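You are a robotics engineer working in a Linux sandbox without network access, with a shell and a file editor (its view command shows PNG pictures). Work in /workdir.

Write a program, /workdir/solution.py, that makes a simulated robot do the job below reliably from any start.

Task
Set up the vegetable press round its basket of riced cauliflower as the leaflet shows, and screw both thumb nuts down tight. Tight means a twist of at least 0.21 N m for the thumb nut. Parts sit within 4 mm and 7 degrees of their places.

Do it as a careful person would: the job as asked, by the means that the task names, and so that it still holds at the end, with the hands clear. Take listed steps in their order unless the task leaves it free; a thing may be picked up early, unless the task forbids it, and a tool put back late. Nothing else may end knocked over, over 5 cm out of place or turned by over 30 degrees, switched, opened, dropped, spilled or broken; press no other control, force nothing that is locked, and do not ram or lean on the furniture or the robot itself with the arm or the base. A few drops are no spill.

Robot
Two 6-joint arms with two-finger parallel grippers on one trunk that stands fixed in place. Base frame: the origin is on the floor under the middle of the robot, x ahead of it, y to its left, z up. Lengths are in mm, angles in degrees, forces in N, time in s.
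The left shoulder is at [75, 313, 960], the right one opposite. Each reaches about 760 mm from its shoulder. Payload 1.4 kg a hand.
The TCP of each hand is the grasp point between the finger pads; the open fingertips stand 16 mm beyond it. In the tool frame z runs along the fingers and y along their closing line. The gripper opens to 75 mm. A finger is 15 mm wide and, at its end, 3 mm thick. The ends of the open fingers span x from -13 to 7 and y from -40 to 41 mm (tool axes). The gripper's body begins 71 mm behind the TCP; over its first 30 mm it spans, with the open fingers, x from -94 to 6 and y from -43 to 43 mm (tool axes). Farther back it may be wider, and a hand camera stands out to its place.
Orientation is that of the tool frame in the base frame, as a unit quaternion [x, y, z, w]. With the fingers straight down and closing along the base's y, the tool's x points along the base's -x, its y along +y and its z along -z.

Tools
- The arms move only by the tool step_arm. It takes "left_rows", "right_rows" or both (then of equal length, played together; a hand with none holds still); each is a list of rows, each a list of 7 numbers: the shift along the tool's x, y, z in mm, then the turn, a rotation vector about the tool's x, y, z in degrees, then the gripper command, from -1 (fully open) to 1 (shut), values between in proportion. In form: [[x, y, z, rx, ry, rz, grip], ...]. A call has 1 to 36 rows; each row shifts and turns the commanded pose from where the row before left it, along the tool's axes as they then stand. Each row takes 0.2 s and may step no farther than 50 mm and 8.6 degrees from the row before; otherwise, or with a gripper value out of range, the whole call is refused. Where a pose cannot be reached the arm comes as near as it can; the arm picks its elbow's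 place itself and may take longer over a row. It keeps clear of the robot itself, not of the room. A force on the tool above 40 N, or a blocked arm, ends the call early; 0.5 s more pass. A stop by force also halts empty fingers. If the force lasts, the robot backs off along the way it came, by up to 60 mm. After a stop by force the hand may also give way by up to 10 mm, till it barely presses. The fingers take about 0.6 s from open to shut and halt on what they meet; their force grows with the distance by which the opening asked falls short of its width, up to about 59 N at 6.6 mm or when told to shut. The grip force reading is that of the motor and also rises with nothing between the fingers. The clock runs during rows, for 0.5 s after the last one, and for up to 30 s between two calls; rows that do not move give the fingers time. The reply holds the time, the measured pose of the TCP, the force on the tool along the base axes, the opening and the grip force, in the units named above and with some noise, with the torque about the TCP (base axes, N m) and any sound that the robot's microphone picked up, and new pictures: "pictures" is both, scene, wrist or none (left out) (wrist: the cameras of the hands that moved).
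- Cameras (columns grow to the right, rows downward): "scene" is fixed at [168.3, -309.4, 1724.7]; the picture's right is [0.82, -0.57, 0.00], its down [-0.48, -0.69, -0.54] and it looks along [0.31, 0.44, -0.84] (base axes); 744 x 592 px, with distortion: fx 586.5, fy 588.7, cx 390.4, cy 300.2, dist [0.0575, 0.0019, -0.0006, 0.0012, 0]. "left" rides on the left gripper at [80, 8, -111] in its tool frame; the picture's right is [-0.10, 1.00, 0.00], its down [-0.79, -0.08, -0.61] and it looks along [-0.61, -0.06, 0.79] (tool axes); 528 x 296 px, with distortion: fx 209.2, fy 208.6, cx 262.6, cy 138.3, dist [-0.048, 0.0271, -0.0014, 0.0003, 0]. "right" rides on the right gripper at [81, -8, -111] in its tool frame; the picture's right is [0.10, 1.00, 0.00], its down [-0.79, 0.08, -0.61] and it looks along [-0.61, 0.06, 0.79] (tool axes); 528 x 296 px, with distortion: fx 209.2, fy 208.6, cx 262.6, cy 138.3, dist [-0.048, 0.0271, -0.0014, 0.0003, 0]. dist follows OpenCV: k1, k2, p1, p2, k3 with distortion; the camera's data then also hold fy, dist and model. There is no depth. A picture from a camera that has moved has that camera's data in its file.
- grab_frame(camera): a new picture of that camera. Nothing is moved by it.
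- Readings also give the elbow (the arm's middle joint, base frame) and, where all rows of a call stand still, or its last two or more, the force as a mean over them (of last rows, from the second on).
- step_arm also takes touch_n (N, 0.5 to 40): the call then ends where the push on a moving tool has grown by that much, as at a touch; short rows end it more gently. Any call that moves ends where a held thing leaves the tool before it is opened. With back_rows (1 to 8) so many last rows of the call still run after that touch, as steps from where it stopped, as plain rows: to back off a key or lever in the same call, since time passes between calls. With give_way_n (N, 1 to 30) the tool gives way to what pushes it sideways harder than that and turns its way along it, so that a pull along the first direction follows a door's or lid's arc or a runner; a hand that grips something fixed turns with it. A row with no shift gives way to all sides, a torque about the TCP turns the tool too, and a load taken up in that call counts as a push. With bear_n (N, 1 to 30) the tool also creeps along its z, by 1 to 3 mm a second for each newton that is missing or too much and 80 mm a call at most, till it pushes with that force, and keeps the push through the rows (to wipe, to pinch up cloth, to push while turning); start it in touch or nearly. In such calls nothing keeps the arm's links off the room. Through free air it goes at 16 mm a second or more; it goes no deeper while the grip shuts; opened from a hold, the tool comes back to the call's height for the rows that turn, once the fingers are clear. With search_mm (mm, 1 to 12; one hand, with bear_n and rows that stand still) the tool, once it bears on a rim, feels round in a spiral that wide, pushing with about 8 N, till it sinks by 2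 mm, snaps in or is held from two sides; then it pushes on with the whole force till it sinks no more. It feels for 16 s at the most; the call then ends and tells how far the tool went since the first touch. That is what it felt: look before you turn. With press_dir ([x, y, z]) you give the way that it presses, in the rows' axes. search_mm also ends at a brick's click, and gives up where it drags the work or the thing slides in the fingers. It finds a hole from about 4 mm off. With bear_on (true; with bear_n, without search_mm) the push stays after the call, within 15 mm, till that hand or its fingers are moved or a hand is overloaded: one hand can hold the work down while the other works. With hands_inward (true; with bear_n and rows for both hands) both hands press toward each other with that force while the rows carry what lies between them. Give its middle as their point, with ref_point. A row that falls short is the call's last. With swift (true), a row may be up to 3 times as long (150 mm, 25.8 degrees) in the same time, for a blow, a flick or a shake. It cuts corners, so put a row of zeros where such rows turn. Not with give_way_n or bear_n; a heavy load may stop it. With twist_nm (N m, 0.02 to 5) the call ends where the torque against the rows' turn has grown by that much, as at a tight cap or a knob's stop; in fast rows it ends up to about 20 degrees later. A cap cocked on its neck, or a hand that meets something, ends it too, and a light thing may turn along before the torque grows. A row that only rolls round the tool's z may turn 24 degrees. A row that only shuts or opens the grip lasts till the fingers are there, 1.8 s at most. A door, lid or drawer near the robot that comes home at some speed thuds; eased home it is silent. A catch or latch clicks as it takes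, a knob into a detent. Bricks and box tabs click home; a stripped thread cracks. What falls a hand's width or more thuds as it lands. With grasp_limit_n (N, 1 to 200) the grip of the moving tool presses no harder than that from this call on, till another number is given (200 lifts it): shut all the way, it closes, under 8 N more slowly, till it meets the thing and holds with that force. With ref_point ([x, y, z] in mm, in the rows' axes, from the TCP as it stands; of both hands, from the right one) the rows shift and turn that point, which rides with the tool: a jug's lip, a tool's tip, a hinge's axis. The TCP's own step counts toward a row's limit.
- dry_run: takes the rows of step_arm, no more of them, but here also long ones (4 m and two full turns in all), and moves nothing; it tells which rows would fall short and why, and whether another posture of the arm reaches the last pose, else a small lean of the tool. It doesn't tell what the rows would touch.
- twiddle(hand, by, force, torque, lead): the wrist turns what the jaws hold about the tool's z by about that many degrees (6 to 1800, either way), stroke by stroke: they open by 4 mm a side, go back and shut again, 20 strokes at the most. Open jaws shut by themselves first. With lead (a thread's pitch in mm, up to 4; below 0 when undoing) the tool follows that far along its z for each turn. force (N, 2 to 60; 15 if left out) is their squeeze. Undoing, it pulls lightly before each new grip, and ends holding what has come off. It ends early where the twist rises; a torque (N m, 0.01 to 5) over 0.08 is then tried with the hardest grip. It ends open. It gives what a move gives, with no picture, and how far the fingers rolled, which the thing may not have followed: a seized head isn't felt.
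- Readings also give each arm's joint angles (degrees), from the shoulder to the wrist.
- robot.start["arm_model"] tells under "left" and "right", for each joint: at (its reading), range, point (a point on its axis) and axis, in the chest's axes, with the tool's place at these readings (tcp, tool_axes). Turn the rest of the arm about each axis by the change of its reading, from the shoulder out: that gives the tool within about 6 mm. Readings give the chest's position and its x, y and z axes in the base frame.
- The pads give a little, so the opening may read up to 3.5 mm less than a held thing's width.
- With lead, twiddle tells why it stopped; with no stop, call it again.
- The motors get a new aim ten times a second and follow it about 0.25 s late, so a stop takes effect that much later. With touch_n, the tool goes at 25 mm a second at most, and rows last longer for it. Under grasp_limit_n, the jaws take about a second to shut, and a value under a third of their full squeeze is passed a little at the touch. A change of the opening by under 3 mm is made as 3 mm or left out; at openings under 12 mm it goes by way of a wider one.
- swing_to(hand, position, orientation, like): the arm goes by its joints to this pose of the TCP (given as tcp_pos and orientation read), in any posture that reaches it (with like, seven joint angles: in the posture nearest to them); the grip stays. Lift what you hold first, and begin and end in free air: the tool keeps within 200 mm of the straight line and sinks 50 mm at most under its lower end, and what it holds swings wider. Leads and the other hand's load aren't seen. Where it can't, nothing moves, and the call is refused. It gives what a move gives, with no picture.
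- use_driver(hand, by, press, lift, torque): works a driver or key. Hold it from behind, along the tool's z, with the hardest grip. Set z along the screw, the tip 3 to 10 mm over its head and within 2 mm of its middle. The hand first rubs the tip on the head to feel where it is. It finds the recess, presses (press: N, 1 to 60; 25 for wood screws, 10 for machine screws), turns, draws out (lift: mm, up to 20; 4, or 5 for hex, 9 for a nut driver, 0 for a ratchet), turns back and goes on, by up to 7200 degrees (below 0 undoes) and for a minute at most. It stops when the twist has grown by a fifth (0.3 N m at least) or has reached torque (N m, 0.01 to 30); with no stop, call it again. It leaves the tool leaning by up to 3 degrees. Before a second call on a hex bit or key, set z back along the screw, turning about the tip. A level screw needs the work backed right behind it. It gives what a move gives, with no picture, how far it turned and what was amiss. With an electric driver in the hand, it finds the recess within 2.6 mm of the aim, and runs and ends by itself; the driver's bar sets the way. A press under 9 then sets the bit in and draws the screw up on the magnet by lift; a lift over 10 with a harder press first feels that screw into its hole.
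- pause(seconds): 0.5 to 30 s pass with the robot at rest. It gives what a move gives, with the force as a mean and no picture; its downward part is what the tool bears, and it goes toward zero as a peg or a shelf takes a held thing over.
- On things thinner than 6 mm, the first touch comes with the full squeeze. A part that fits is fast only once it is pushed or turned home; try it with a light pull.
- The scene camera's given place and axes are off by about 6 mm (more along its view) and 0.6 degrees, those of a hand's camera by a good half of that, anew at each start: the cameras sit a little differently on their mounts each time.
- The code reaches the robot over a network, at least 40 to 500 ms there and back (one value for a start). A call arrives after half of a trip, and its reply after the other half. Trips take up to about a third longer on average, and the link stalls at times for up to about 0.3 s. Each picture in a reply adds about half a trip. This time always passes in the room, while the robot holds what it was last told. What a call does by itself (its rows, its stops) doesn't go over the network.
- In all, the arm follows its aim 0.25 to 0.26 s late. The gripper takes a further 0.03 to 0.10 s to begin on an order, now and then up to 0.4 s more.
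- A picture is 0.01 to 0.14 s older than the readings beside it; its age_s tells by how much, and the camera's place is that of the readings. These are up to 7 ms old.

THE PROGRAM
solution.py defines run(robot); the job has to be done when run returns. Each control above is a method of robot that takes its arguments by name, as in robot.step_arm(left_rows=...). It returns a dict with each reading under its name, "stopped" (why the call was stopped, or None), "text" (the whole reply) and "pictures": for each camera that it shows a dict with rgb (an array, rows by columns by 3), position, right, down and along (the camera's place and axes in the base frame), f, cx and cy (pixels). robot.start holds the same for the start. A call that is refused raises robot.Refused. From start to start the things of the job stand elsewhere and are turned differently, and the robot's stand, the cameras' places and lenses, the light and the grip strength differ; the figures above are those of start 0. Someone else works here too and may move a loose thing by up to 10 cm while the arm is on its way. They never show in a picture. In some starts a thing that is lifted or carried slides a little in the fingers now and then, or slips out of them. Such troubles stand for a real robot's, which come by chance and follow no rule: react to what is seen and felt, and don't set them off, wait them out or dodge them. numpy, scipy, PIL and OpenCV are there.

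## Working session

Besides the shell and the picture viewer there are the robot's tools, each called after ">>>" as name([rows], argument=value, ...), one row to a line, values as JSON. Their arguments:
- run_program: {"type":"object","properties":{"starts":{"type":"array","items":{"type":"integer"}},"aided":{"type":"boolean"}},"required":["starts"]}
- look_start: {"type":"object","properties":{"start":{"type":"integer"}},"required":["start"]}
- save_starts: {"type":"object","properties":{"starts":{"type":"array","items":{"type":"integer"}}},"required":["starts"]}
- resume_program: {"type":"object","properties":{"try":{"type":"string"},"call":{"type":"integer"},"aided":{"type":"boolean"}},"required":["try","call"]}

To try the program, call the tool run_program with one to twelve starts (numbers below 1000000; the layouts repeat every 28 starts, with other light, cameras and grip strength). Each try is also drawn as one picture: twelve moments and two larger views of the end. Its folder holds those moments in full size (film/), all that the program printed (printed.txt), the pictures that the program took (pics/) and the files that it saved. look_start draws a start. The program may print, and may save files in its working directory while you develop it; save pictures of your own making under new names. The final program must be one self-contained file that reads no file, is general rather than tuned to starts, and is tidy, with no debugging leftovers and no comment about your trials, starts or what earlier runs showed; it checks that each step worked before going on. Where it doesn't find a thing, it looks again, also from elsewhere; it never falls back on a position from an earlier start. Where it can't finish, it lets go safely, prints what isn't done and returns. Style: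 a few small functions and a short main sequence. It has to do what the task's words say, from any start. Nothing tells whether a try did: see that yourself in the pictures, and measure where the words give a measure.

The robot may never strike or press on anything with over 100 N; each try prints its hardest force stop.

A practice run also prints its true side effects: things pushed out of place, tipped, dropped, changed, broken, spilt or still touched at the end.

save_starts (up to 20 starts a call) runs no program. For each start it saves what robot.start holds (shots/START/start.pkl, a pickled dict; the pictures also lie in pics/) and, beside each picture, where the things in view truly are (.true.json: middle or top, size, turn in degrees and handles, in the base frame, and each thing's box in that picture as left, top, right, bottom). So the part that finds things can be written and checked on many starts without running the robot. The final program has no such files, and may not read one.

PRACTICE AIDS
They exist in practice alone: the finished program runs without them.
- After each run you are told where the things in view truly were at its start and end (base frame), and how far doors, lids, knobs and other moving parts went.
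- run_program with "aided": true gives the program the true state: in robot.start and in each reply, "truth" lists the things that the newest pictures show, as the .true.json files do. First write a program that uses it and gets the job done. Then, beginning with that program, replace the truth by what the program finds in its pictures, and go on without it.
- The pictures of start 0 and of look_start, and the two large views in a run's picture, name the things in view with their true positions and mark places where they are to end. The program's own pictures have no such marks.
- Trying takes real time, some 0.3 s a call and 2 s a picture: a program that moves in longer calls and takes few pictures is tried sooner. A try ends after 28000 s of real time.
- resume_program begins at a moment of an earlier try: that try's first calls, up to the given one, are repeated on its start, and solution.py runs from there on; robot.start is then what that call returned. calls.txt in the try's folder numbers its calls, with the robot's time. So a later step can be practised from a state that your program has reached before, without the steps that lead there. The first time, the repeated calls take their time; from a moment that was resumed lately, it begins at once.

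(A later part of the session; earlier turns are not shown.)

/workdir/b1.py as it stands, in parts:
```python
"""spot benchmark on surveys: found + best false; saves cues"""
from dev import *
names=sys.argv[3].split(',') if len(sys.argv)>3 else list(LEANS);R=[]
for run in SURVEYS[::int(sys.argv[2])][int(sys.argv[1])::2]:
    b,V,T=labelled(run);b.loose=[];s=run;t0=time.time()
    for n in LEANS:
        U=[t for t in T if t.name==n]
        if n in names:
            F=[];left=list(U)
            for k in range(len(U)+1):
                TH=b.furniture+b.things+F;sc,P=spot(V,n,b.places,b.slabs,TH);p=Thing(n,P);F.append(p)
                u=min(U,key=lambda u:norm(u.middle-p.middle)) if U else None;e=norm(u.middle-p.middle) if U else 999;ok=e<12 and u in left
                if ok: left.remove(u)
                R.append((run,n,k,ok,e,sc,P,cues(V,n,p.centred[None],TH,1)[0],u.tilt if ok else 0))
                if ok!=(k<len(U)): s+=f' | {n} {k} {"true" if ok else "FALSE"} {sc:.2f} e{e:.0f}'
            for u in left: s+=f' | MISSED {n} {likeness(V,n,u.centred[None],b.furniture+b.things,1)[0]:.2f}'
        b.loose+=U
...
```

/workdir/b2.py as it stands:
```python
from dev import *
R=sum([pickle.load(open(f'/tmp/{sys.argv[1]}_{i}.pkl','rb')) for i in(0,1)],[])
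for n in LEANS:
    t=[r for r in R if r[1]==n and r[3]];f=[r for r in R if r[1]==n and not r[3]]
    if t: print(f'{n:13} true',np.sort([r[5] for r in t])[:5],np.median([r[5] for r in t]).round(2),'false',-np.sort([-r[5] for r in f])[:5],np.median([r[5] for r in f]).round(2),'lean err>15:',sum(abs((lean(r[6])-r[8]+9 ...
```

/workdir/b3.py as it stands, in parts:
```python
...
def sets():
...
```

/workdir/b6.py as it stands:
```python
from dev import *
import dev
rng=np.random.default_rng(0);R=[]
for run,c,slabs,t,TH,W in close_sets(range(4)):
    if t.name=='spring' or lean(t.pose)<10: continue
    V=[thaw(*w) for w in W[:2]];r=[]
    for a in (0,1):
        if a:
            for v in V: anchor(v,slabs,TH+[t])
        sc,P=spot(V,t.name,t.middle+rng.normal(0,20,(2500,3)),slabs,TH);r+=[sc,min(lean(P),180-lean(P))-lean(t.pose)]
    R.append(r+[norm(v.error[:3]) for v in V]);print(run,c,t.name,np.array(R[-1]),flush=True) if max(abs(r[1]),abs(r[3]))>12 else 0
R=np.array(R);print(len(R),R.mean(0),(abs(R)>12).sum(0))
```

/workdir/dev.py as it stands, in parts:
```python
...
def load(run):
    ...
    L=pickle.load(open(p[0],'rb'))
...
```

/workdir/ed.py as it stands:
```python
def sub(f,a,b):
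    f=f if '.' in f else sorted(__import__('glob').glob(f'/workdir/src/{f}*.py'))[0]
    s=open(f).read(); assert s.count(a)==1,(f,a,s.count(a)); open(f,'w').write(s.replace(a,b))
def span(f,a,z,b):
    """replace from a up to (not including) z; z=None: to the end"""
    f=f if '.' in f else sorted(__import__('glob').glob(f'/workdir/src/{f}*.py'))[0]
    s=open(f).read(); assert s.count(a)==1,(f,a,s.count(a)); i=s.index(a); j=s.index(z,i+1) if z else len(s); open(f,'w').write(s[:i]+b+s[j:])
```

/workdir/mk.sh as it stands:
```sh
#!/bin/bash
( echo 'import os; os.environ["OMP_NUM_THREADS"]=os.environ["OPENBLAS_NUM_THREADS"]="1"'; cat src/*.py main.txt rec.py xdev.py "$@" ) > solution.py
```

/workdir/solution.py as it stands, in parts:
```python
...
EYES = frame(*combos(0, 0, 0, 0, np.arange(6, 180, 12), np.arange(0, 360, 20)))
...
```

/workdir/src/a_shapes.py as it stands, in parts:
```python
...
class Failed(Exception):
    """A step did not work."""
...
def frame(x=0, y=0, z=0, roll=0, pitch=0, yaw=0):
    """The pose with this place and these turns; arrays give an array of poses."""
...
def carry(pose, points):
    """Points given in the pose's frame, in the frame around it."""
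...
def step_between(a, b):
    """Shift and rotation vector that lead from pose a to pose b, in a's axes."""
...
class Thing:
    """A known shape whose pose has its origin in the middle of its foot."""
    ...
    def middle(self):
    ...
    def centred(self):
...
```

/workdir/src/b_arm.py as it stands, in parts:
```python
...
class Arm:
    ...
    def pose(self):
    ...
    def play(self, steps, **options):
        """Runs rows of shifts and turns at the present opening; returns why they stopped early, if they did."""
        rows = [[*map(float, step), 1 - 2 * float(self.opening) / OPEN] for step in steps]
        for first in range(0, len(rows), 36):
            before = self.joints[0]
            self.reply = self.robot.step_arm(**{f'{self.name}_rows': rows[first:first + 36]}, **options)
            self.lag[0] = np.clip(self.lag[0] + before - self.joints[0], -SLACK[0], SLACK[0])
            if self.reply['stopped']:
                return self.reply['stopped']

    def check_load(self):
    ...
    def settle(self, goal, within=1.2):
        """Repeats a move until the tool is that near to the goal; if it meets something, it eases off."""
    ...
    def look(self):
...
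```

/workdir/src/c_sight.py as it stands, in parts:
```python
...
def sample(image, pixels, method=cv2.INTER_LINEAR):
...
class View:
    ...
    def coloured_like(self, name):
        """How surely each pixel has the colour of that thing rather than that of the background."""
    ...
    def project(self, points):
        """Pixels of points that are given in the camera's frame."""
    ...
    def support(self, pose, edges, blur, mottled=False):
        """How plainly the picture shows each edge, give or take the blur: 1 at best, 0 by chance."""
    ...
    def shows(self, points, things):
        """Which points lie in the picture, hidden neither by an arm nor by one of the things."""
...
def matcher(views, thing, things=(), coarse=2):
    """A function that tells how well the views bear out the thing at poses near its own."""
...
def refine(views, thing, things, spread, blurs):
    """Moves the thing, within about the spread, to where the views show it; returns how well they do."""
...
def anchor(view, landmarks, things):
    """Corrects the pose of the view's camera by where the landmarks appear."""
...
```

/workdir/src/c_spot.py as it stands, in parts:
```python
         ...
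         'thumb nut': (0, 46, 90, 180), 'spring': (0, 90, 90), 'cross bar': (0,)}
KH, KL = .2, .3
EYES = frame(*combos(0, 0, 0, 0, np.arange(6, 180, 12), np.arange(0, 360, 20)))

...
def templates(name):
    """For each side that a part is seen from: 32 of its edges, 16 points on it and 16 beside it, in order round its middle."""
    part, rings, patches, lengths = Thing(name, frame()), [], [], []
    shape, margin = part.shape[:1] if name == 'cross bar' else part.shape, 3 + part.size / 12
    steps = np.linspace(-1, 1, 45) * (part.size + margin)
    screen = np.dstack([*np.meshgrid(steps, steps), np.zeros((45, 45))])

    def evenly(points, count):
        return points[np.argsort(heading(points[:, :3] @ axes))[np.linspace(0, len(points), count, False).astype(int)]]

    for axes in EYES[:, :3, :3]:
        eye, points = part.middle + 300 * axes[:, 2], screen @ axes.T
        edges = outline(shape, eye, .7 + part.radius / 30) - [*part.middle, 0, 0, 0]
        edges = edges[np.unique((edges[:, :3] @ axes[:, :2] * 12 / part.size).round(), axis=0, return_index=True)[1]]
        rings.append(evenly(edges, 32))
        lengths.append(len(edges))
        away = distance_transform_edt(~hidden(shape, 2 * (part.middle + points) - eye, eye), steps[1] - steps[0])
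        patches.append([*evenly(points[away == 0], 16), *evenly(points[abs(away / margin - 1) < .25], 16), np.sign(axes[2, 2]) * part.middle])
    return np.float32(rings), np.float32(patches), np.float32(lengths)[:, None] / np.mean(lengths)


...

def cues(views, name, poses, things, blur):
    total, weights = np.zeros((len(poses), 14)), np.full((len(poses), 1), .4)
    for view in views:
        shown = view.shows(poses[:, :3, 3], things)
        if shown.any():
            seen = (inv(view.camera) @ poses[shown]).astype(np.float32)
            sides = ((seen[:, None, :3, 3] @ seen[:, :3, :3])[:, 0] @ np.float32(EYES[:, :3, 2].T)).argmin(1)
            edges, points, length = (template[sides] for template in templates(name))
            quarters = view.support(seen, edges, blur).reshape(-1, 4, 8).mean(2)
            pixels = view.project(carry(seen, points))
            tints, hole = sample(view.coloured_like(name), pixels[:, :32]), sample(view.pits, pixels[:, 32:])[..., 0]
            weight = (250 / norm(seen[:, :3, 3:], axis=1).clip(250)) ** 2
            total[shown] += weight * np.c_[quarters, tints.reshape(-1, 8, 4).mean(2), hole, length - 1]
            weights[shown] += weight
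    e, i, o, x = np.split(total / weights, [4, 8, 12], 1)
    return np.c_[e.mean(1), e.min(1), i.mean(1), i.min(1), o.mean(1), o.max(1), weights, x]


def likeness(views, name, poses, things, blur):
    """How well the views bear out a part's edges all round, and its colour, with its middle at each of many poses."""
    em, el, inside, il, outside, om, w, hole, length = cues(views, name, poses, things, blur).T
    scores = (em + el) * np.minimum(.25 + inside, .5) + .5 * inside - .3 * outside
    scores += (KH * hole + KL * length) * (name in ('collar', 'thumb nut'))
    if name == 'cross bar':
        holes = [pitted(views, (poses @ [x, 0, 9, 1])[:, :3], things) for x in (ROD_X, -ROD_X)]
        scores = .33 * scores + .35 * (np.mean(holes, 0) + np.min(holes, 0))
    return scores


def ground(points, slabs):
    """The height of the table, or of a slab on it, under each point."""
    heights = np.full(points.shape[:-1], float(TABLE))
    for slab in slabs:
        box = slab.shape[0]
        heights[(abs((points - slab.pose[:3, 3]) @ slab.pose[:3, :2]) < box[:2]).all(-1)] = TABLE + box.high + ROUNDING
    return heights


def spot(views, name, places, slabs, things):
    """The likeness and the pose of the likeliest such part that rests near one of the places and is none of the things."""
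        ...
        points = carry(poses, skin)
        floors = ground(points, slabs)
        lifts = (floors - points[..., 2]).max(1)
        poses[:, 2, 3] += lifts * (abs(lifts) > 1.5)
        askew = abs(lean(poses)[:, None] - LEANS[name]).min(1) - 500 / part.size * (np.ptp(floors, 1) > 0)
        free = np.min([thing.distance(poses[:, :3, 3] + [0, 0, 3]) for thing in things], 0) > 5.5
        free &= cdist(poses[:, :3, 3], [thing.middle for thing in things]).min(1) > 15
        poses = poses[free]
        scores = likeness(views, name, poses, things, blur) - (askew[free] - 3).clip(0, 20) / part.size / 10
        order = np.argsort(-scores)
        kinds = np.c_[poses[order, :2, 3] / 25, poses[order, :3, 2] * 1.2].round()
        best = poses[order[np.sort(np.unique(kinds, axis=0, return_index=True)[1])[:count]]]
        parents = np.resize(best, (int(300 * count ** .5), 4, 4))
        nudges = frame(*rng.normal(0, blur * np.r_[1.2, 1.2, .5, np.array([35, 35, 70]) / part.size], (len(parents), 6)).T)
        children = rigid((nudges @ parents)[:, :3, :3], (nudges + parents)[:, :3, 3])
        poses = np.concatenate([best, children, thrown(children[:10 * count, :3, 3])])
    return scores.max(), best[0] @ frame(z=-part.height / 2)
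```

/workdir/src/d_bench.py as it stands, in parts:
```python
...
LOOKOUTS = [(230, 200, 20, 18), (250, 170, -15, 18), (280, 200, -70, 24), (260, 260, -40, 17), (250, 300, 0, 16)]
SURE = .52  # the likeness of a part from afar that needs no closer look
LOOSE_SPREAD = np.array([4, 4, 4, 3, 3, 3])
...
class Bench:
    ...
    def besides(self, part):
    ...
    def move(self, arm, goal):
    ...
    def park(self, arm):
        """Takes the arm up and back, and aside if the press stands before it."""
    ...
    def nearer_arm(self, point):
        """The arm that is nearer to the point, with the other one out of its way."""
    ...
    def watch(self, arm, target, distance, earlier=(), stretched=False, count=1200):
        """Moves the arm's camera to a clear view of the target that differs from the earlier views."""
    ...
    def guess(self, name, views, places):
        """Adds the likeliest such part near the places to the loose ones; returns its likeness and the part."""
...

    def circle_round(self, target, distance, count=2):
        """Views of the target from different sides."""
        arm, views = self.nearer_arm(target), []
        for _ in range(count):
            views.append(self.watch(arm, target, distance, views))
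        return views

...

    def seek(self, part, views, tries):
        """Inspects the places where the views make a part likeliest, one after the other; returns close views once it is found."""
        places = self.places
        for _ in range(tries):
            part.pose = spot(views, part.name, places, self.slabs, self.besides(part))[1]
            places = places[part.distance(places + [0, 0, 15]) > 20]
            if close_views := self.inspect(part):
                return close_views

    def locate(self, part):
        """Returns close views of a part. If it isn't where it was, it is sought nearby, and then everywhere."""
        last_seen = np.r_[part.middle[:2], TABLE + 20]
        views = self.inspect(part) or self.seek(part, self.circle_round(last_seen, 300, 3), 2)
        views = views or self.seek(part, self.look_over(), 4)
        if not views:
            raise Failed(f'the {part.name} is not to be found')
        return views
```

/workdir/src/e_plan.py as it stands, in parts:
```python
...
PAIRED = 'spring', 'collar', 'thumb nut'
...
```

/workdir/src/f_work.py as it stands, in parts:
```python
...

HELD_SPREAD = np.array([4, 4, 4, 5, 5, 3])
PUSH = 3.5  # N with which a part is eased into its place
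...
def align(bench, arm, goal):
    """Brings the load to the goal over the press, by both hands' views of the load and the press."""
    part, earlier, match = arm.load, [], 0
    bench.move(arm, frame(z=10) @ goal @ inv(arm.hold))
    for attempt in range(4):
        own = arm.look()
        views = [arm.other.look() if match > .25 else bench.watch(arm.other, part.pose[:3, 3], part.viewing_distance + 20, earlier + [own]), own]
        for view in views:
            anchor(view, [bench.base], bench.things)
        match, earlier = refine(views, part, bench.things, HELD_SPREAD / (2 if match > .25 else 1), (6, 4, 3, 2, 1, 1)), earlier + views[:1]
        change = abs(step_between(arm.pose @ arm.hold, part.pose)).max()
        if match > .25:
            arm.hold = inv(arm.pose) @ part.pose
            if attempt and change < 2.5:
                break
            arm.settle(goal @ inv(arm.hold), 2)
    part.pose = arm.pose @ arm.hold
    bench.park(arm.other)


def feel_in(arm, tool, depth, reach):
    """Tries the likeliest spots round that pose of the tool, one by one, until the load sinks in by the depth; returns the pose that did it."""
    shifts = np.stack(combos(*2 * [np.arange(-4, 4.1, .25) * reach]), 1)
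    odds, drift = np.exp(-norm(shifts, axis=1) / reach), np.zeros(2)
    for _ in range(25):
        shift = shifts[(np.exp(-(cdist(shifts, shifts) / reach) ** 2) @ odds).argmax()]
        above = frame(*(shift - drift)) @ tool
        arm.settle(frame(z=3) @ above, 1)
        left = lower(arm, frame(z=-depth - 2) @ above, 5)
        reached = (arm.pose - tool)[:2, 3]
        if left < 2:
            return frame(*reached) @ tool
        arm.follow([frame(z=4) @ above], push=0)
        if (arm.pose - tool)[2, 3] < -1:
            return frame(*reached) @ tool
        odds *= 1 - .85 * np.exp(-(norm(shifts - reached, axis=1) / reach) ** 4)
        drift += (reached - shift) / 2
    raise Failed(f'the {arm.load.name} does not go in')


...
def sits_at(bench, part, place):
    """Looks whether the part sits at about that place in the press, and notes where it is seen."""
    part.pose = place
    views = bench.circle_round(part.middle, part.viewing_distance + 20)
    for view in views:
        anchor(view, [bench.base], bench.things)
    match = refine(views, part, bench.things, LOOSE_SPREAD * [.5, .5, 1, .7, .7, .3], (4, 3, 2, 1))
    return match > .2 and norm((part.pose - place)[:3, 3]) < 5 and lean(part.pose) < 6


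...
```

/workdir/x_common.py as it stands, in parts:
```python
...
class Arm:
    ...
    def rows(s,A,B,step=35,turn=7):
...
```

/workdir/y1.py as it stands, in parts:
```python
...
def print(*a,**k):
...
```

View /workdir/v/a.png

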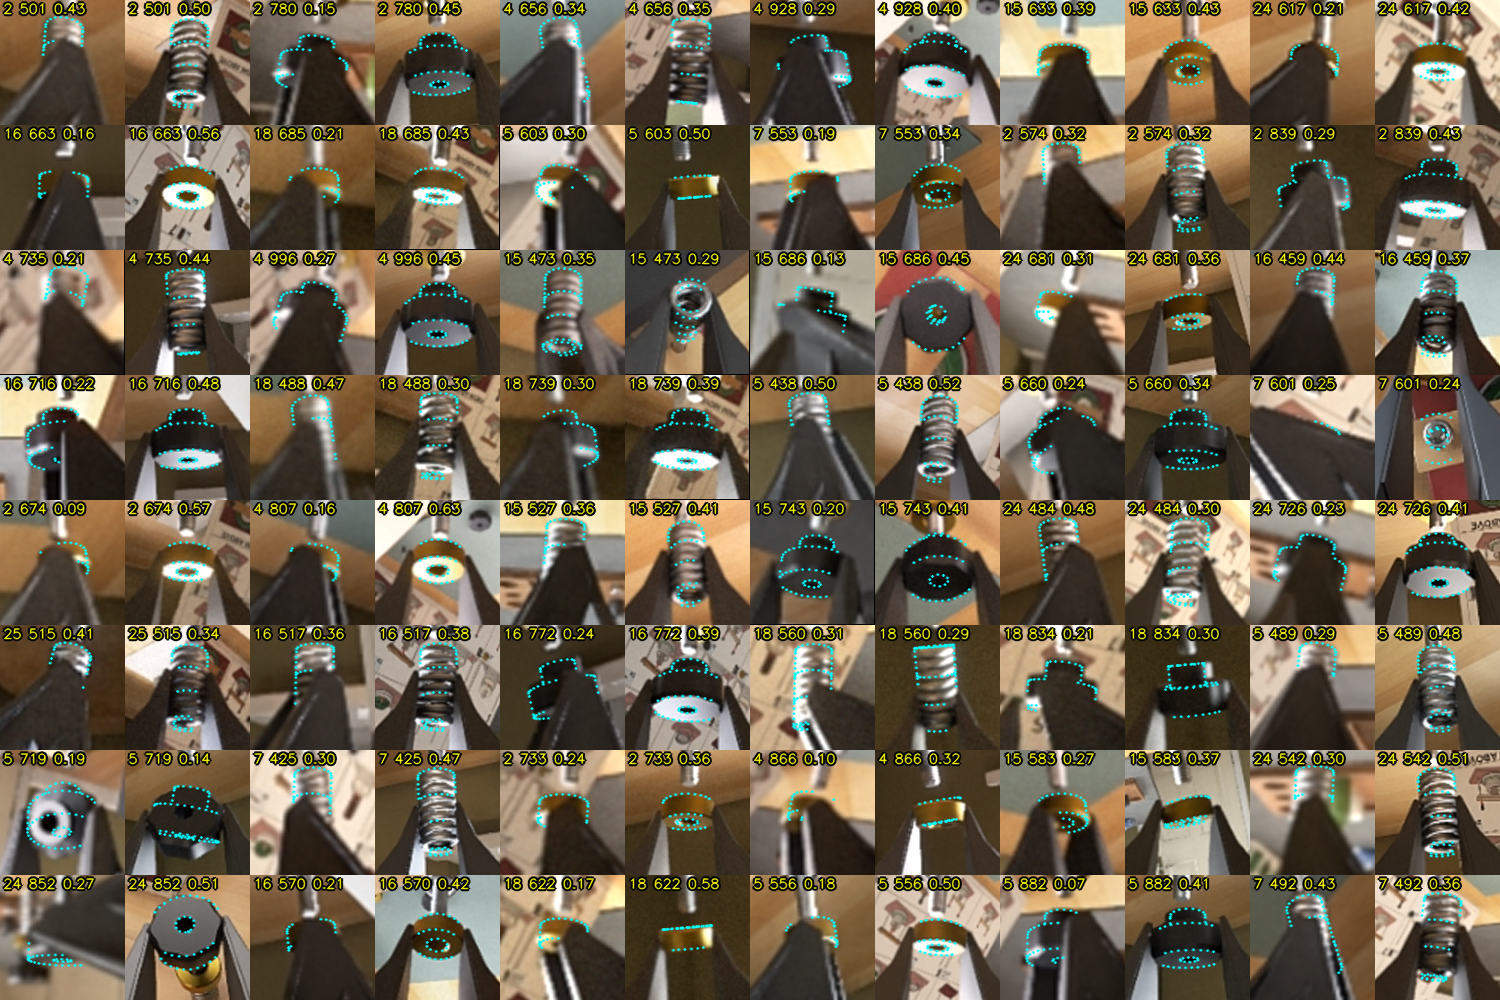

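```bash
cd /workdir && sleep 200; cat o0.txt o1.txt | grep '|'; wc -l o0.txt; python3 b2.py b1; pgrep -f b1.py
```

```text
026_start173 | basket 0 FALSE 0.35 e56 | basket 1 true 0.30 e2 76
008_start16 | cross bar 0 FALSE 0.40 e27 | MISSED cross bar 0.12 102
21 o0.txt
drain grid    true [0.43 0.75 0.77 0.78 0.78] 0.87 false [0.7  0.67 0.67 0.66 0.65] 0.58 lean err>15: 0 / 38 
      [0.52 0.45 0.74 0.65 0.01 0.03 3.02] [0.28 0.24 0.71 0.61 0.1  0.21 2.93]
basket        true [0.3  0.48 0.51 0.52 0.53] 0.61 false [0.35 0.28 0.28 0.27 0.27] 0.24 lean err>15: 0 / 38 
      [0.39 0.33 0.61 0.52 0.19 0.27 4.24] [0.13 0.1  0.39 0.3  0.21 0.32 3.6 ]
drip pan      true [0.55 0.55 0.55 0.56 0.57] 0.64 false [0.57 0.56 0.55 0.55 0.54] 0.48 lean err>15: 0 / 38 
      [0.4  0.36 0.59 0.49 0.1  0.15 3.83] [0.27 0.22 0.56 0.45 0.11 0.19 3.84]
press plate   true [0.7  0.72 0.73 0.74 0.75] 0.84 false [0.57 0.56 0.52 0.51 0.51] 0.46 lean err>15: 0 / 38 
      [0.49 0.45 0.75 0.67 0.02 0.03 5.76] [0.2  0.17 0.65 0.57 0.13 0.27 5.08]
pusher block  true [0.6  0.67 0.7  0.71 0.72] 0.81 false [0.49 0.44 0.4  0.34 0.34] 0.29 lean err>15: 0 / 38 
      [0.51 0.45 0.66 0.59 0.03 0.07 4.36] [0.21 0.1  0.42 0.29 0.19 0.34 2.15]
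collar        true [0.61 0.66 0.68 0.69 0.7 ] 0.8 false [0.42 0.37 0.37 0.35 0.34] 0.28 lean err>15: 0 / 76 
      [0.46 0.43 0.75 0.72 0.08 0.12 5.99] [0.22 0.18 0.31 0.2  0.13 0.27 4.31]
thumb nut     true [0.5  0.55 0.56 0.56 0.59] 0.75 false [0.48 0.45 0.45 0.44 0.43] 0.4 lean err>15: 0 / 76 
      [0.41 0.36 0.73 0.67 0.05 0.09 6.15] [0.23 0.19 0.55 0.47 0.27 0.39 2.99]
spring        true [0.31 0.41 0.44 0.45 0.45] 0.55 false [0.39 0.38 0.36 0.34 0.32] 0.27 lean err>15: 0 / 76 
      [0.2  0.16 0.8  0.74 0.1  0.16 4.68] [0.13 0.09 0.44 0.23 0.2  0.36 3.65]
cross bar     true [0.41 0.49 0.49 0.51 0.52] 0.68 false [0.43 0.42 0.4  0.4  0.39] 0.33 lean err>15: 0 / 37 
      [0.4  0.3  0.49 0.41 0.21 0.35 3.36] [0.08 0.03 0.21 0.14 0.14 0.24 3.43]
6185
6186
```

```bash
cd /workdir && pkill -f b1.py; cat > b9.py <<'E'
from b3 import *
rng=np.random.default_rng(0);R=[]
for i,(run,c,b,V,t,T) in enumerate(sets()):
    if i%2!=int(sys.argv[1]) or run>'031' and i%6>1: continue
    V=V[:2];TH=b.furniture+b.slabs+[u for u in T if u is not t]
    for v in V: anchor(v,b.slabs,TH+[t])
    for k,n in enumerate([t.name,rng.choice([x for x in LEANS if x!=t.name]),rng.choice([x for x in PAIRED if x!=t.name])]):
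        sc,P=spot(V,n,t.middle+rng.normal(0,20+Thing(n,frame()).radius/1.5,(2500,3)),b.slabs,TH);p=Thing(n,P)
        m=refine(V,p,TH,LOOSE_SPREAD/2,(2,1,1));e=norm(p.middle-t.middle)
        if k and min(norm(p.middle-u.middle) for u in T if u.name==n)<p.size+10: continue
        R.append(((run,c),n,k==0,e,sc,m,[likeness([v],n,p.centred[None],TH,1.5)[0] for v in V],[matcher([v],p,TH)(p.pose,1) for v in V]))
    pickle.dump(R,open(f'/tmp/b9_{sys.argv[1]}.pkl','wb'))
E
cat > b10.py <<'E'
from dev import *
R=sum([pickle.load(open(f'/tmp/b9_{i}.pkl','rb')) for i in(0,1)],[])
for nm,f in (('like',lambda r:r[4]),('like+m',lambda r:r[4]+r[5]),('minview',lambda r:np.add(r[6],r[7]).min()),('minm',lambda r:min(r[7]))):
  print(nm)
  for n in LEANS:
    t=[f(r) for r in R if r[1]==n and r[2]];u=[f(r) for r in R if r[1]==n and not r[2]]
    print(f'  {n:13} true',np.sort(t)[:5],np.median(t).round(2),'false',np.sort(u)[::-1][:5],np.median(u).round(2),len(u))
E
timeout 560 python3 b9.py 0 & timeout 560 python3 b9.py 1; wait; python3 b10.py
```

```text
like
  drain grid    true [0.89 0.9  0.93 0.93 0.93] 0.93 false [0.28 0.22 0.2  0.16 0.14] 0.13 10
  basket        true [0.51 0.58 0.61 0.63 0.65] 0.65 false [0.34 0.29 0.28 0.28 0.27] 0.24 23
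  drip pan      true [0.54 0.55 0.57 0.62 0.62] 0.62 false [0.38 0.25 0.22 0.19 0.19] 0.19 8
  press plate   true [0.7  0.75 0.8  0.81 0.82] 0.83 false [0.32 0.29 0.27 0.19 0.19] 0.15 14
  pusher block  true [0.77 0.79 0.79 0.83 0.85] 0.86 false [0.32 0.31 0.3  0.3  0.29] 0.24 18
  collar        true [0.75 0.77 0.82 0.83 0.84] 0.93 false [0.65 0.34 0.33 0.3  0.29] 0.2 49
  thumb nut     true [0.64 0.69 0.73 0.75 0.75] 0.86 false [0.5  0.48 0.47 0.45 0.45] 0.32 68
  spring        true [0.5  0.51 0.54 0.54 0.55] 0.6 false [0.42 0.38 0.33 0.3  0.28] 0.13 65
  cross bar     true [0.4  0.58 0.61 0.64 0.71] 0.71 false [0.5  0.48 0.47 0.45 0.45] 0.37 15
like+m
  drain grid    true [1.53 1.58 1.62 1.62 1.66] 1.67 false [0.57 0.53 0.43 0.41 0.39] 0.39 10
  basket        true [0.92 1.02 1.09 1.16 1.17] 1.18 false [0.85 0.57 0.56 0.55 0.49] 0.39 23
  drip pan      true [0.97 0.97 1.05 1.05 1.07] 1.07 false [0.61 0.41 0.41 0.39 0.37] 0.38 8
  press plate   true [1.23 1.34 1.36 1.36 1.37] 1.4 false [0.45 0.45 0.43 0.36 0.32] 0.25 14
  pusher block  true [1.29 1.32 1.34 1.34 1.37] 1.39 false [0.72 0.62 0.6  0.6  0.57] 0.45 18
  collar        true [1.15 1.24 1.24 1.29 1.31] 1.48 false [0.95 0.7  0.67 0.66 0.64] 0.44 49
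  thumb nut     true [0.91 1.   1.09 1.1  1.12] 1.28 false [0.78 0.76 0.75 0.71 0.67] 0.44 68
  spring        true [0.78 0.8  0.81 0.81 0.84] 0.98 false [0.56 0.46 0.3  0.29 0.29] 0.02 65
  cross bar     true [0.8  0.97 0.97 1.1  1.14] 1.18 false [0.67 0.63 0.62 0.59 0.56] 0.51 15
minview
  drain grid    true [1.41 1.43 1.44 1.45 1.47] 1.51 false [0.26 0.21 0.12 0.01 0.  ] 0.0 10
  basket        true [0.81 0.84 0.94 0.98 0.99] 1.05 false [0.31 0.27 0.24 0.19 0.17] 0.02 23
  drip pan      true [0.4  0.75 0.91 0.92 0.94] 1.01 false [0.5  0.28 0.18 0.14 0.12] 0.13 8
  press plate   true [0.83 1.13 1.18 1.23 1.23] 1.26 false [0.23 0.19 0.17 0.08 0.04] 0.03 14
  pusher block  true [0.86 0.91 0.93 0.96 1.03] 1.1 false [0.31 0.25 0.24 0.16 0.08] 0.0 18
  collar        true [0.91 0.91 0.96 0.98 1.  ] 1.2 false [0.43 0.38 0.37 0.36 0.36] 0.12 49
  thumb nut     true [0.64 0.67 0.73 0.76 0.82] 1.09 false [0.65 0.61 0.54 0.52 0.47] 0.21 68
  spring        true [0.   0.6  0.61 0.63 0.68] 0.8 false [0.23 0.22 0.21 0.19 0.13] -0.11 65
  cross bar     true [0.38 0.52 0.64 0.84 0.86] 0.89 false [0.29 0.27 0.19 0.18 0.18] 0.17 15
minm
  drain grid    true [0.6  0.63 0.64 0.65 0.66] 0.67 false [0.23 0.2  0.12 0.01 0.  ] 0.0 10
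  basket        true [0.33 0.4  0.43 0.45 0.47] 0.48 false [0.14 0.13 0.12 0.1  0.09] 0.0 23
  drip pan      true [0.31 0.38 0.4  0.4  0.43] 0.44 false [0.22 0.18 0.12 0.08 0.08] 0.08 8
  press plate   true [0.38 0.48 0.51 0.52 0.53] 0.54 false [0.17 0.11 0.06 0.05 0.04] 0.02 14
  pusher block  true [0.27 0.3  0.4  0.4  0.41] 0.44 false [0.17 0.15 0.09 0.09 0.07] 0.0 18
  collar        true [0.3  0.33 0.34 0.34 0.36] 0.44 false [0.24 0.24 0.19 0.19 0.18] 0.08 49
  thumb nut     true [0.22 0.24 0.25 0.29 0.31] 0.38 false [0.29 0.29 0.27 0.24 0.19] 0.07 68
  spring        true [0.   0.15 0.17 0.2  0.22] 0.33 false [0.13 0.12 0.09 0.08 0.07] -0.18 65
  cross bar     true [0.19 0.3  0.3  0.39 0.4 ] 0.41 false [0.16 0.11 0.1  0.1  0.08] 0.04 15
```

```bash
cd /workdir && cat > /tmp/e.py <<'E'
from ed import *
sub('c_sp',"KH, KL = .2, .3\n","")
sub('c_sp','''    """For each side that a part is seen from: 32 of its edges, 16 points on it and 16 beside it, in order round its middle."""''','''    """What a part shows to each side, from its middle.

    That is 32 edges in order all round; 16 points on the part, 16 beside it and the mouth of its bore; and how rich in edges the side is.
    """''')
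span('c_sp',"def cues","    if name == 'cross bar':\n        holes = [pitted",'''def likeness(views, name, poses, things, blur):
    """How well the views bear out a part's edges all round, its colour and its holes, with its middle at each of many poses."""
    total, weights = np.zeros((len(poses), 8)), np.full((len(poses), 1), .4)
    for view in views:
        shown = view.shows(poses[:, :3, 3], things)
        if shown.any():
            seen = np.float32(inv(view.camera) @ poses[shown])
            sides = ((seen[:, None, :3, 3] @ seen[:, :3, :3])[:, 0] @ np.float32(EYES[:, :3, 2].T)).argmin(1)
            edges, points, richness = (template[sides] for template in templates(name))
            quarters, pixels = view.support(seen, edges, blur).reshape(-1, 4, 8).mean(2), view.project(carry(seen, points))
            tints = sample(view.coloured_like(name), pixels[:, :32]).reshape(-1, 2, 16).mean(2)
            weight = (250 / norm(seen[:, :3, 3:], axis=1).clip(250)) ** 2
            total[shown] += weight * np.c_[quarters, tints, sample(view.pits, pixels[:, 32:])[..., 0], richness]
            weights[shown] += weight
    *quarters, inside, outside, bore, richness = (total / weights).T
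    scores = (np.mean(quarters, 0) + np.min(quarters, 0)) * np.minimum(.25 + inside, .5) + .5 * inside - .3 * outside
    if name in ('collar', 'thumb nut'):
        scores += .2 * (bore - .4) + .3 * richness
''')
sub('c_sp',"np.float32(lengths)[:, None] / np.mean(lengths)","lengths / np.mean(lengths) - 1")
sub('c_sp',"""        scores = likeness(views, name, poses, things, blur) - (askew[free] - 3).clip(0, 20) / part.size / 10
""","""        scores = np.concatenate([likeness(views, name, some, things, blur) for some in np.array_split(poses, 1 + len(poses) // 5000)])
        scores -= (askew[free] - 3).clip(0, 20) / part.size / 10
""")
sub('d','SURE = .52','SURE = .55')
span('d',"    def circle_round","    def seek",'''    def circle_round(self, target, distance, landmarks, count=2):
        """Views of the target from different sides, each corrected by the landmarks."""
        arm, views = self.nearer_arm(target), []
        for _ in range(count):
            views.append(self.watch(arm, target, distance, views))
            anchor(views[-1], landmarks, self.things)
        return views

    def inspect(self, part):
        """Looks closely at a part and corrects its pose; returns the views if each of them bears it out."""
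        others = self.besides(part)
        for _ in range(3):
            views = self.circle_round(part.middle, part.viewing_distance, self.slabs)
            refine(views, part, others, LOOSE_SPREAD, (4, 3, 2, 1))
            guesses = [(likeness(views, part.name, part.centred[None], others, 1)[0], part.pose),
                       spot(views, part.name, part.middle + self.rng.normal(0, 20 + part.radius / 1.5, (2500, 3)), self.slabs, others)]
            likely, part.pose = max(guesses, key=lambda guess: guess[0])
            if likely < .35:
                return None
            match = refine(views, part, others, LOOSE_SPREAD / 2, (2, 1, 1))
            weakest = min(likeness([view], part.name, part.centred[None], others, 1.5) + matcher([view], part, others)(part.pose, 1) for view in views)
            if likely + match > .76 and weakest > .4:
                return views

''')
sub('d',"self.circle_round(last_seen, 300, 3)","self.circle_round(last_seen, 300, self.slabs, 3)")
sub('f',"""part.viewing_distance + 20)
    for view in views:
        anchor(view, [bench.base], bench.things)
    match = refine(views, part, bench.things, LOOSE""","""part.viewing_distance + 20, [bench.base])
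    match = refine(views, part, bench.things, LOOSE""")
span('f',"    part, earlier, match = arm.load","def feel_in",'''    part, earlier, seen, misses = arm.load, [], False, 0
    bench.move(arm, frame(z=10) @ goal @ inv(arm.hold))
    for attempt in range(5):
        own = arm.look()
        views = [arm.other.look() if seen else bench.watch(arm.other, part.pose[:3, 3], part.viewing_distance + 20, earlier + [own]), own]
        for view in views:
            anchor(view, [bench.base], bench.things)
        refine(views, part, bench.things, HELD_SPREAD * (.5 if seen else 1 + misses / 2), (6, 4, 3, 2, 1, 1))
        settled = seen and abs(step_between(arm.pose @ arm.hold, part.pose)).max() < 2.5
        seen, earlier = matcher([own], part, bench.things)(part.pose, 1) > .25, earlier + views[:1]
        arm.hold, misses = inv(arm.pose) @ part.pose if seen else arm.hold, misses + (not seen)
        arm.check_load()
        if misses > max(attempt, 2):
            raise Failed(f'the {part.name} does not sit in the fingers as it should')
        if settled:
            break
        if seen:
            arm.settle(goal @ inv(arm.hold), 2)
    bench.park(arm.other)


''')
sub('f','HELD_SPREAD = np.array([4, 4, 4, 5, 5, 3])','HELD_SPREAD = np.array([4, 4, 4, 4, 6, 3])')
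sub('b','''            self.reply = self.robot.step_arm(**{f'{self.name}_rows': rows[first:first + 36]}, **options)
''','''            try:
                self.reply = self.robot.step_arm(**{f'{self.name}_rows': rows[first:first + 36]}, **options)
            except self.robot.Refused as refusal:
                raise Failed(f'the robot refuses a move: {refusal}') from refusal
''')
E
PYTHONPATH=. python3 /tmp/e.py; ./mk.sh y1.py; timeout 200 python3 b6.py | tail -3
```

```text
030_start18 72 collar [ 0.54 13.55  0.67  5.52  1.82  0.84]
031_start196 102 thumb nut [  0.59 -12.45   0.62  -0.52   1.1    1.58]
60 [ 0.72 -0.79  0.74 -1.01  1.07  1.16] [0 3 0 1 0 0]
```

>>> run_program(starts=[231,237,243,246])

```text
start 231: the program ran to its end; ended at 2248 s after 1137 calls; force stops 0; side effects: none; picture: runs/032_start231/film.png
truly, at the start (base frame, mm): press base middle [404.0, 186.0, 857.0], turned 28.0 degrees; drip pan middle [431.0, 552.0, 760.0], turned -84.0 degrees; drain grid middle [230.0, 567.0, 760.0], turned -50.0 degrees; press basket middle [613.0, -77.0, 782.0], turned -77.0 degrees; press plate middle [363.0, -96.0, 765.0], turned -86.0 degrees; pusher block middle [281.0, 405.0, 778.0], turned -158.0 degrees; cross bar middle [391.0, -251.0, 755.0], turned 31.0 degrees; spring middle [536.0, 427.0, 758.0], turned 64.0 degrees; spring collar middle [202.0, 371.0, 749.0], turned 92.0 degrees; spring middle [531.0, -142.0, 766.0], turned -65.0 degrees; spring collar middle [438.0, 17.0, 752.0], turned -44.0 degrees; thumb nut middle [393.0, 330.0, 756.0], turned 0.0 degrees; thumb nut middle [310.0, -8.0, 758.0], turned -139.0 degrees; parts board middle [428.0, -96.0, 751.0], turned -86.0 degrees; parts board middle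 [357.0, 489.0, 751.0], turned -84.0 degrees
truly, at the end (base frame, mm): press base middle [404.0, 186.0, 857.0], turned 28.0 degrees; drip pan middle [404.0, 185.0, 782.0], turned -41.0 degrees; drain grid middle [404.0, 186.0, 785.0], turned -141.0 degrees; press basket middle [405.0, 186.0, 816.0], turned -25.0 degrees; press plate middle [404.0, 187.0, 846.0], turned -85.0 degrees; pusher block middle [404.0, 186.0, 869.0], turned 30.0 degrees; cross bar middle [405.0, 185.0, 908.0], turned 28.0 degrees; spring middle [489.0, 229.0, 935.0], turned 42.0 degrees; spring collar middle [489.0, 230.0, 957.0], turned -92.0 degrees; spring middle [321.0, 142.0, 934.0], turned -84.0 degrees; spring collar middle [321.0, 142.0, 957.0], turned 39.0 degrees; thumb nut middle [488.0, 230.0, 972.0], turned 55.0 degrees; thumb nut middle [320.0, 142.0, 972.0], turned -8.0 degrees; parts board middle [357.0, 489.0, 751.0], turned -84.0 degrees; parts board middle [428.0, -96.0, 751.0], turned -86.0 degrees
[298] Trying again: the cross bar is no longer where it was.
[567] Trying again: the fingers do not get round the collar.
[581] Trying again: the fingers do not get round the collar.
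[596] Trying again: the fingers do not get round the collar.
[609] Trying again: the fingers do not get round the collar.
[626] Trying again: the collar has slipped out of the fingers.
[1136] done

start 237: the program ran to its end; ended at 2099 s after 1045 calls; force stops 0; side effects: none; picture: runs/032_start237/film.png
truly, at the start (base frame, mm): press base middle [426.0, 58.0, 857.0], turned -167.0 degrees; drip pan middle [505.0, 391.0, 760.0], turned -92.0 degrees; drain grid middle [298.0, 484.0, 760.0], turned 87.0 degrees; press basket middle [543.0, -263.0, 785.0], turned -1.0 degrees; press plate middle [332.0, -242.0, 765.0], turned -92.0 degrees; pusher block middle [294.0, 323.0, 778.0], turned -170.0 degrees; cross bar middle [418.0, -408.0, 754.0], turned 6.0 degrees; spring middle [503.0, 268.0, 766.0], turned 51.0 degrees; spring collar middle [468.0, 218.0, 752.0], turned 105.0 degrees; spring middle [589.0, -173.0, 748.0], turned -88.0 degrees; spring collar middle [257.0, -114.0, 752.0], turned -36.0 degrees; thumb nut middle [388.0, 241.0, 758.0], turned -92.0 degrees; thumb nut middle [405.0, -100.0, 754.0], turned 132.0 degrees; parts board middle [422.0, 340.0, 751.0], turned -92.0 degrees; parts board middle [397.0, -249.0, 751.0], turned -92.0 degrees; press leaflet middle [717.0, 355.0, 873.0], turned -90.0 degrees
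truly, at the end (base frame, mm): press base middle [426.0, 58.0, 857.0], turned -167.0 degrees; drip pan middle [425.0, 58.0, 782.0], turned -47.0 degrees; drain grid middle [426.0, 58.0, 785.0], turned 7.0 degrees; press basket middle [427.0, 58.0, 816.0], turned 17.0 degrees; press plate middle [426.0, 59.0, 846.0], turned -94.0 degrees; pusher block middle [427.0, 59.0, 869.0], turned 21.0 degrees; cross bar middle [427.0, 58.0, 908.0], turned 12.0 degrees; spring middle [519.0, 79.0, 935.0], turned 80.0 degrees; spring collar middle [334.0, 38.0, 957.0], turned 46.0 degrees; spring middle [334.0, 39.0, 934.0], turned 153.0 degrees; spring collar middle [519.0, 79.0, 957.0], turned 28.0 degrees; thumb nut middle [333.0, 38.0, 972.0], turned 74.0 degrees; thumb nut middle [519.0, 79.0, 972.0], turned 119.0 degrees; parts board middle [397.0, -249.0, 751.0], turned -92.0 degrees; parts board middle [422.0, 340.0, 751.0], turned -92.0 degrees
[282] Trying again: the cross bar is no longer where it was.
[1044] done

start 243: the program ran to its end; ended at 2089 s after 1315 calls; force stops 0; side effects: none; picture: runs/032_start243/film.png
truly, at the start (base frame, mm): press base middle [441.0, 68.0, 857.0], turned 4.0 degrees; drip pan middle [498.0, 437.0, 760.0], turned -87.0 degrees; drain grid middle [306.0, 436.0, 760.0], turned -26.0 degrees; press basket middle [601.0, -185.0, 785.0], turned 12.0 degrees; press plate middle [401.0, -215.0, 765.0], turned -84.0 degrees; pusher block middle [316.0, 278.0, 778.0], turned -87.0 degrees; cross bar middle [407.0, -348.0, 757.0], turned 168.0 degrees; spring middle [566.0, 223.0, 748.0], turned -167.0 degrees; spring collar middle [427.0, 237.0, 749.0], turned 177.0 degrees; spring middle [578.0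, -71.0, 766.0], turned 27.0 degrees; spring collar middle [459.0, -113.0, 752.0], turned 10.0 degrees; thumb nut middle [379.0, 258.0, 758.0], turned -50.0 degrees; thumb nut middle [395.0, -75.0, 754.0], turned 88.0 degrees; parts board middle [421.0, 378.0, 751.0], turned -87.0 degrees; parts board middle [466.0, -213.0, 751.0], turned -84.0 degrees
truly, at the end (base frame, mm): press base middle [441.0, 68.0, 857.0], turned 4.0 degrees; drip pan middle [440.0, 68.0, 782.0], turned -130.0 degrees; drain grid middle [442.0, 69.0, 785.0], turned -15.0 degrees; press basket middle [442.0, 69.0, 816.0], turned 56.0 degrees; press plate middle [441.0, 69.0, 846.0], turned -82.0 degrees; pusher block middle [440.0, 69.0, 869.0], turned -87.0 degrees; cross bar middle [441.0, 69.0, 908.0], turned -176.0 degrees; spring middle [535.0, 75.0, 935.0], turned -47.0 degrees; spring collar middle [535.0, 74.0, 957.0], turned 75.0 degrees; spring middle [347.0, 61.0, 934.0], turned 48.0 degrees; spring collar middle [346.0, 62.0, 957.0], turned 65.0 degrees; thumb nut middle [346.0, 62.0, 972.0], turned 135.0 degrees; thumb nut middle [535.0, 75.0, 972.0], turned 81.0 degrees; parts board middle [421.0, 378.0, 751.0], turned -87.0 degrees; parts board middle [466.0, -213.0, 751.0], turned -84.0 degrees
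[1314] done

start 246: the program ran to its end; ended at 1556 s after 720 calls; force stops 0; side effects: none; picture: runs/032_start246/film.png
truly, at the start (base frame, mm): press base middle [376.0, 152.0, 857.0], turned -87.0 degrees; drip pan middle [413.0, 510.0, 760.0], turned -85.0 degrees; drain grid middle [249.0, 495.0, 760.0], turned -85.0 degrees; press basket middle [537.0, -92.0, 785.0], turned -147.0 degrees; press plate middle [327.0, -141.0, 765.0], turned -85.0 degrees; pusher block middle [238.0, 343.0, 778.0], turned -85.0 degrees; cross bar middle [445.0, -239.0, 757.0], turned -163.0 degrees; spring middle [453.0, 303.0, 748.0], turned -177.0 degrees; spring collar middle [392.0, 353.0, 752.0], turned -85.0 degrees; spring middle [524.0, 36.0, 758.0], turned 106.0 degrees; spring collar middle [428.0, -36.0, 752.0], turned -85.0 degrees; thumb nut middle [174.0, 322.0, 754.0], turned 5.0 degrees; thumb nut middle [247.0, -32.0, 758.0], turned -24.0 degrees; parts board middle [392.0, -140.0, 751.0], turned -85.0 degrees; parts board middle [338.0, 448.0, 751.0], turned -85.0 degrees
truly, at the end (base frame, mm): press base middle [376.0, 152.0, 857.0], turned -87.0 degrees; drip pan middle [375.0, 152.0, 782.0], turned 93.0 degrees; drain grid middle [376.0, 153.0, 786.0], turned -149.0 degrees; press basket middle [377.0, 153.0, 817.0], turned -127.0 degrees; press plate middle [376.0, 152.0, 847.0], turned -10.0 degrees; pusher block middle [376.0, 151.0, 870.0], turned 176.0 degrees; cross bar middle [376.0, 151.0, 909.0], turned -87.0 degrees; spring middle [382.0, 57.0, 936.0], turned 141.0 degrees; spring collar middle [370.0, 247.0, 958.0], turned -23.0 degrees; spring middle [371.0, 247.0, 936.0], turned -171.0 degrees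; spring collar middle [381.0, 57.0, 958.0], turned -136.0 degrees; thumb nut middle [174.0, 322.0, 754.0], turned 5.0 degrees; thumb nut middle [381.0, 57.0, 980.0], turned -110.0 degrees; parts board middle [339.0, 448.0, 751.0], turned -85.0 degrees; parts board middle [392.0, -140.0, 751.0], turned -85.0 degrees
[289] Trying again: the cross bar has slipped out of the fingers.
[428] Trying again: the fingers do not get round the spring.
[445] Trying again: the fingers do not get round the spring.
[459] Trying again: the fingers do not get round the spring.
[472] Trying again: the fingers do not get round the spring.
[675] Trying again: neither hand can take the thumb nut to its place.
[679] Trying again: neither hand can take the thumb nut to its place.
[683] Trying again: neither hand can take the thumb nut to its place.
[687] Trying again: neither hand can take the thumb nut to its place.
[691] Trying again: neither hand can take the thumb nut to its place.
[695] Trying again: neither hand can take the thumb nut to its place.
[699] Trying again: neither hand can take the thumb nut to its place.
[703] Trying again: neither hand can take the thumb nut to its place.
[707] Trying again: neither hand can take the thumb nut to its place.
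[711] Trying again: neither hand can take the thumb nut to its place.
[715] Trying again: neither hand can take the thumb nut to its place.
[719] Trying again: neither hand can take the thumb nut to its place.
[719] Not done: the thumb nut does not get into its place.
```

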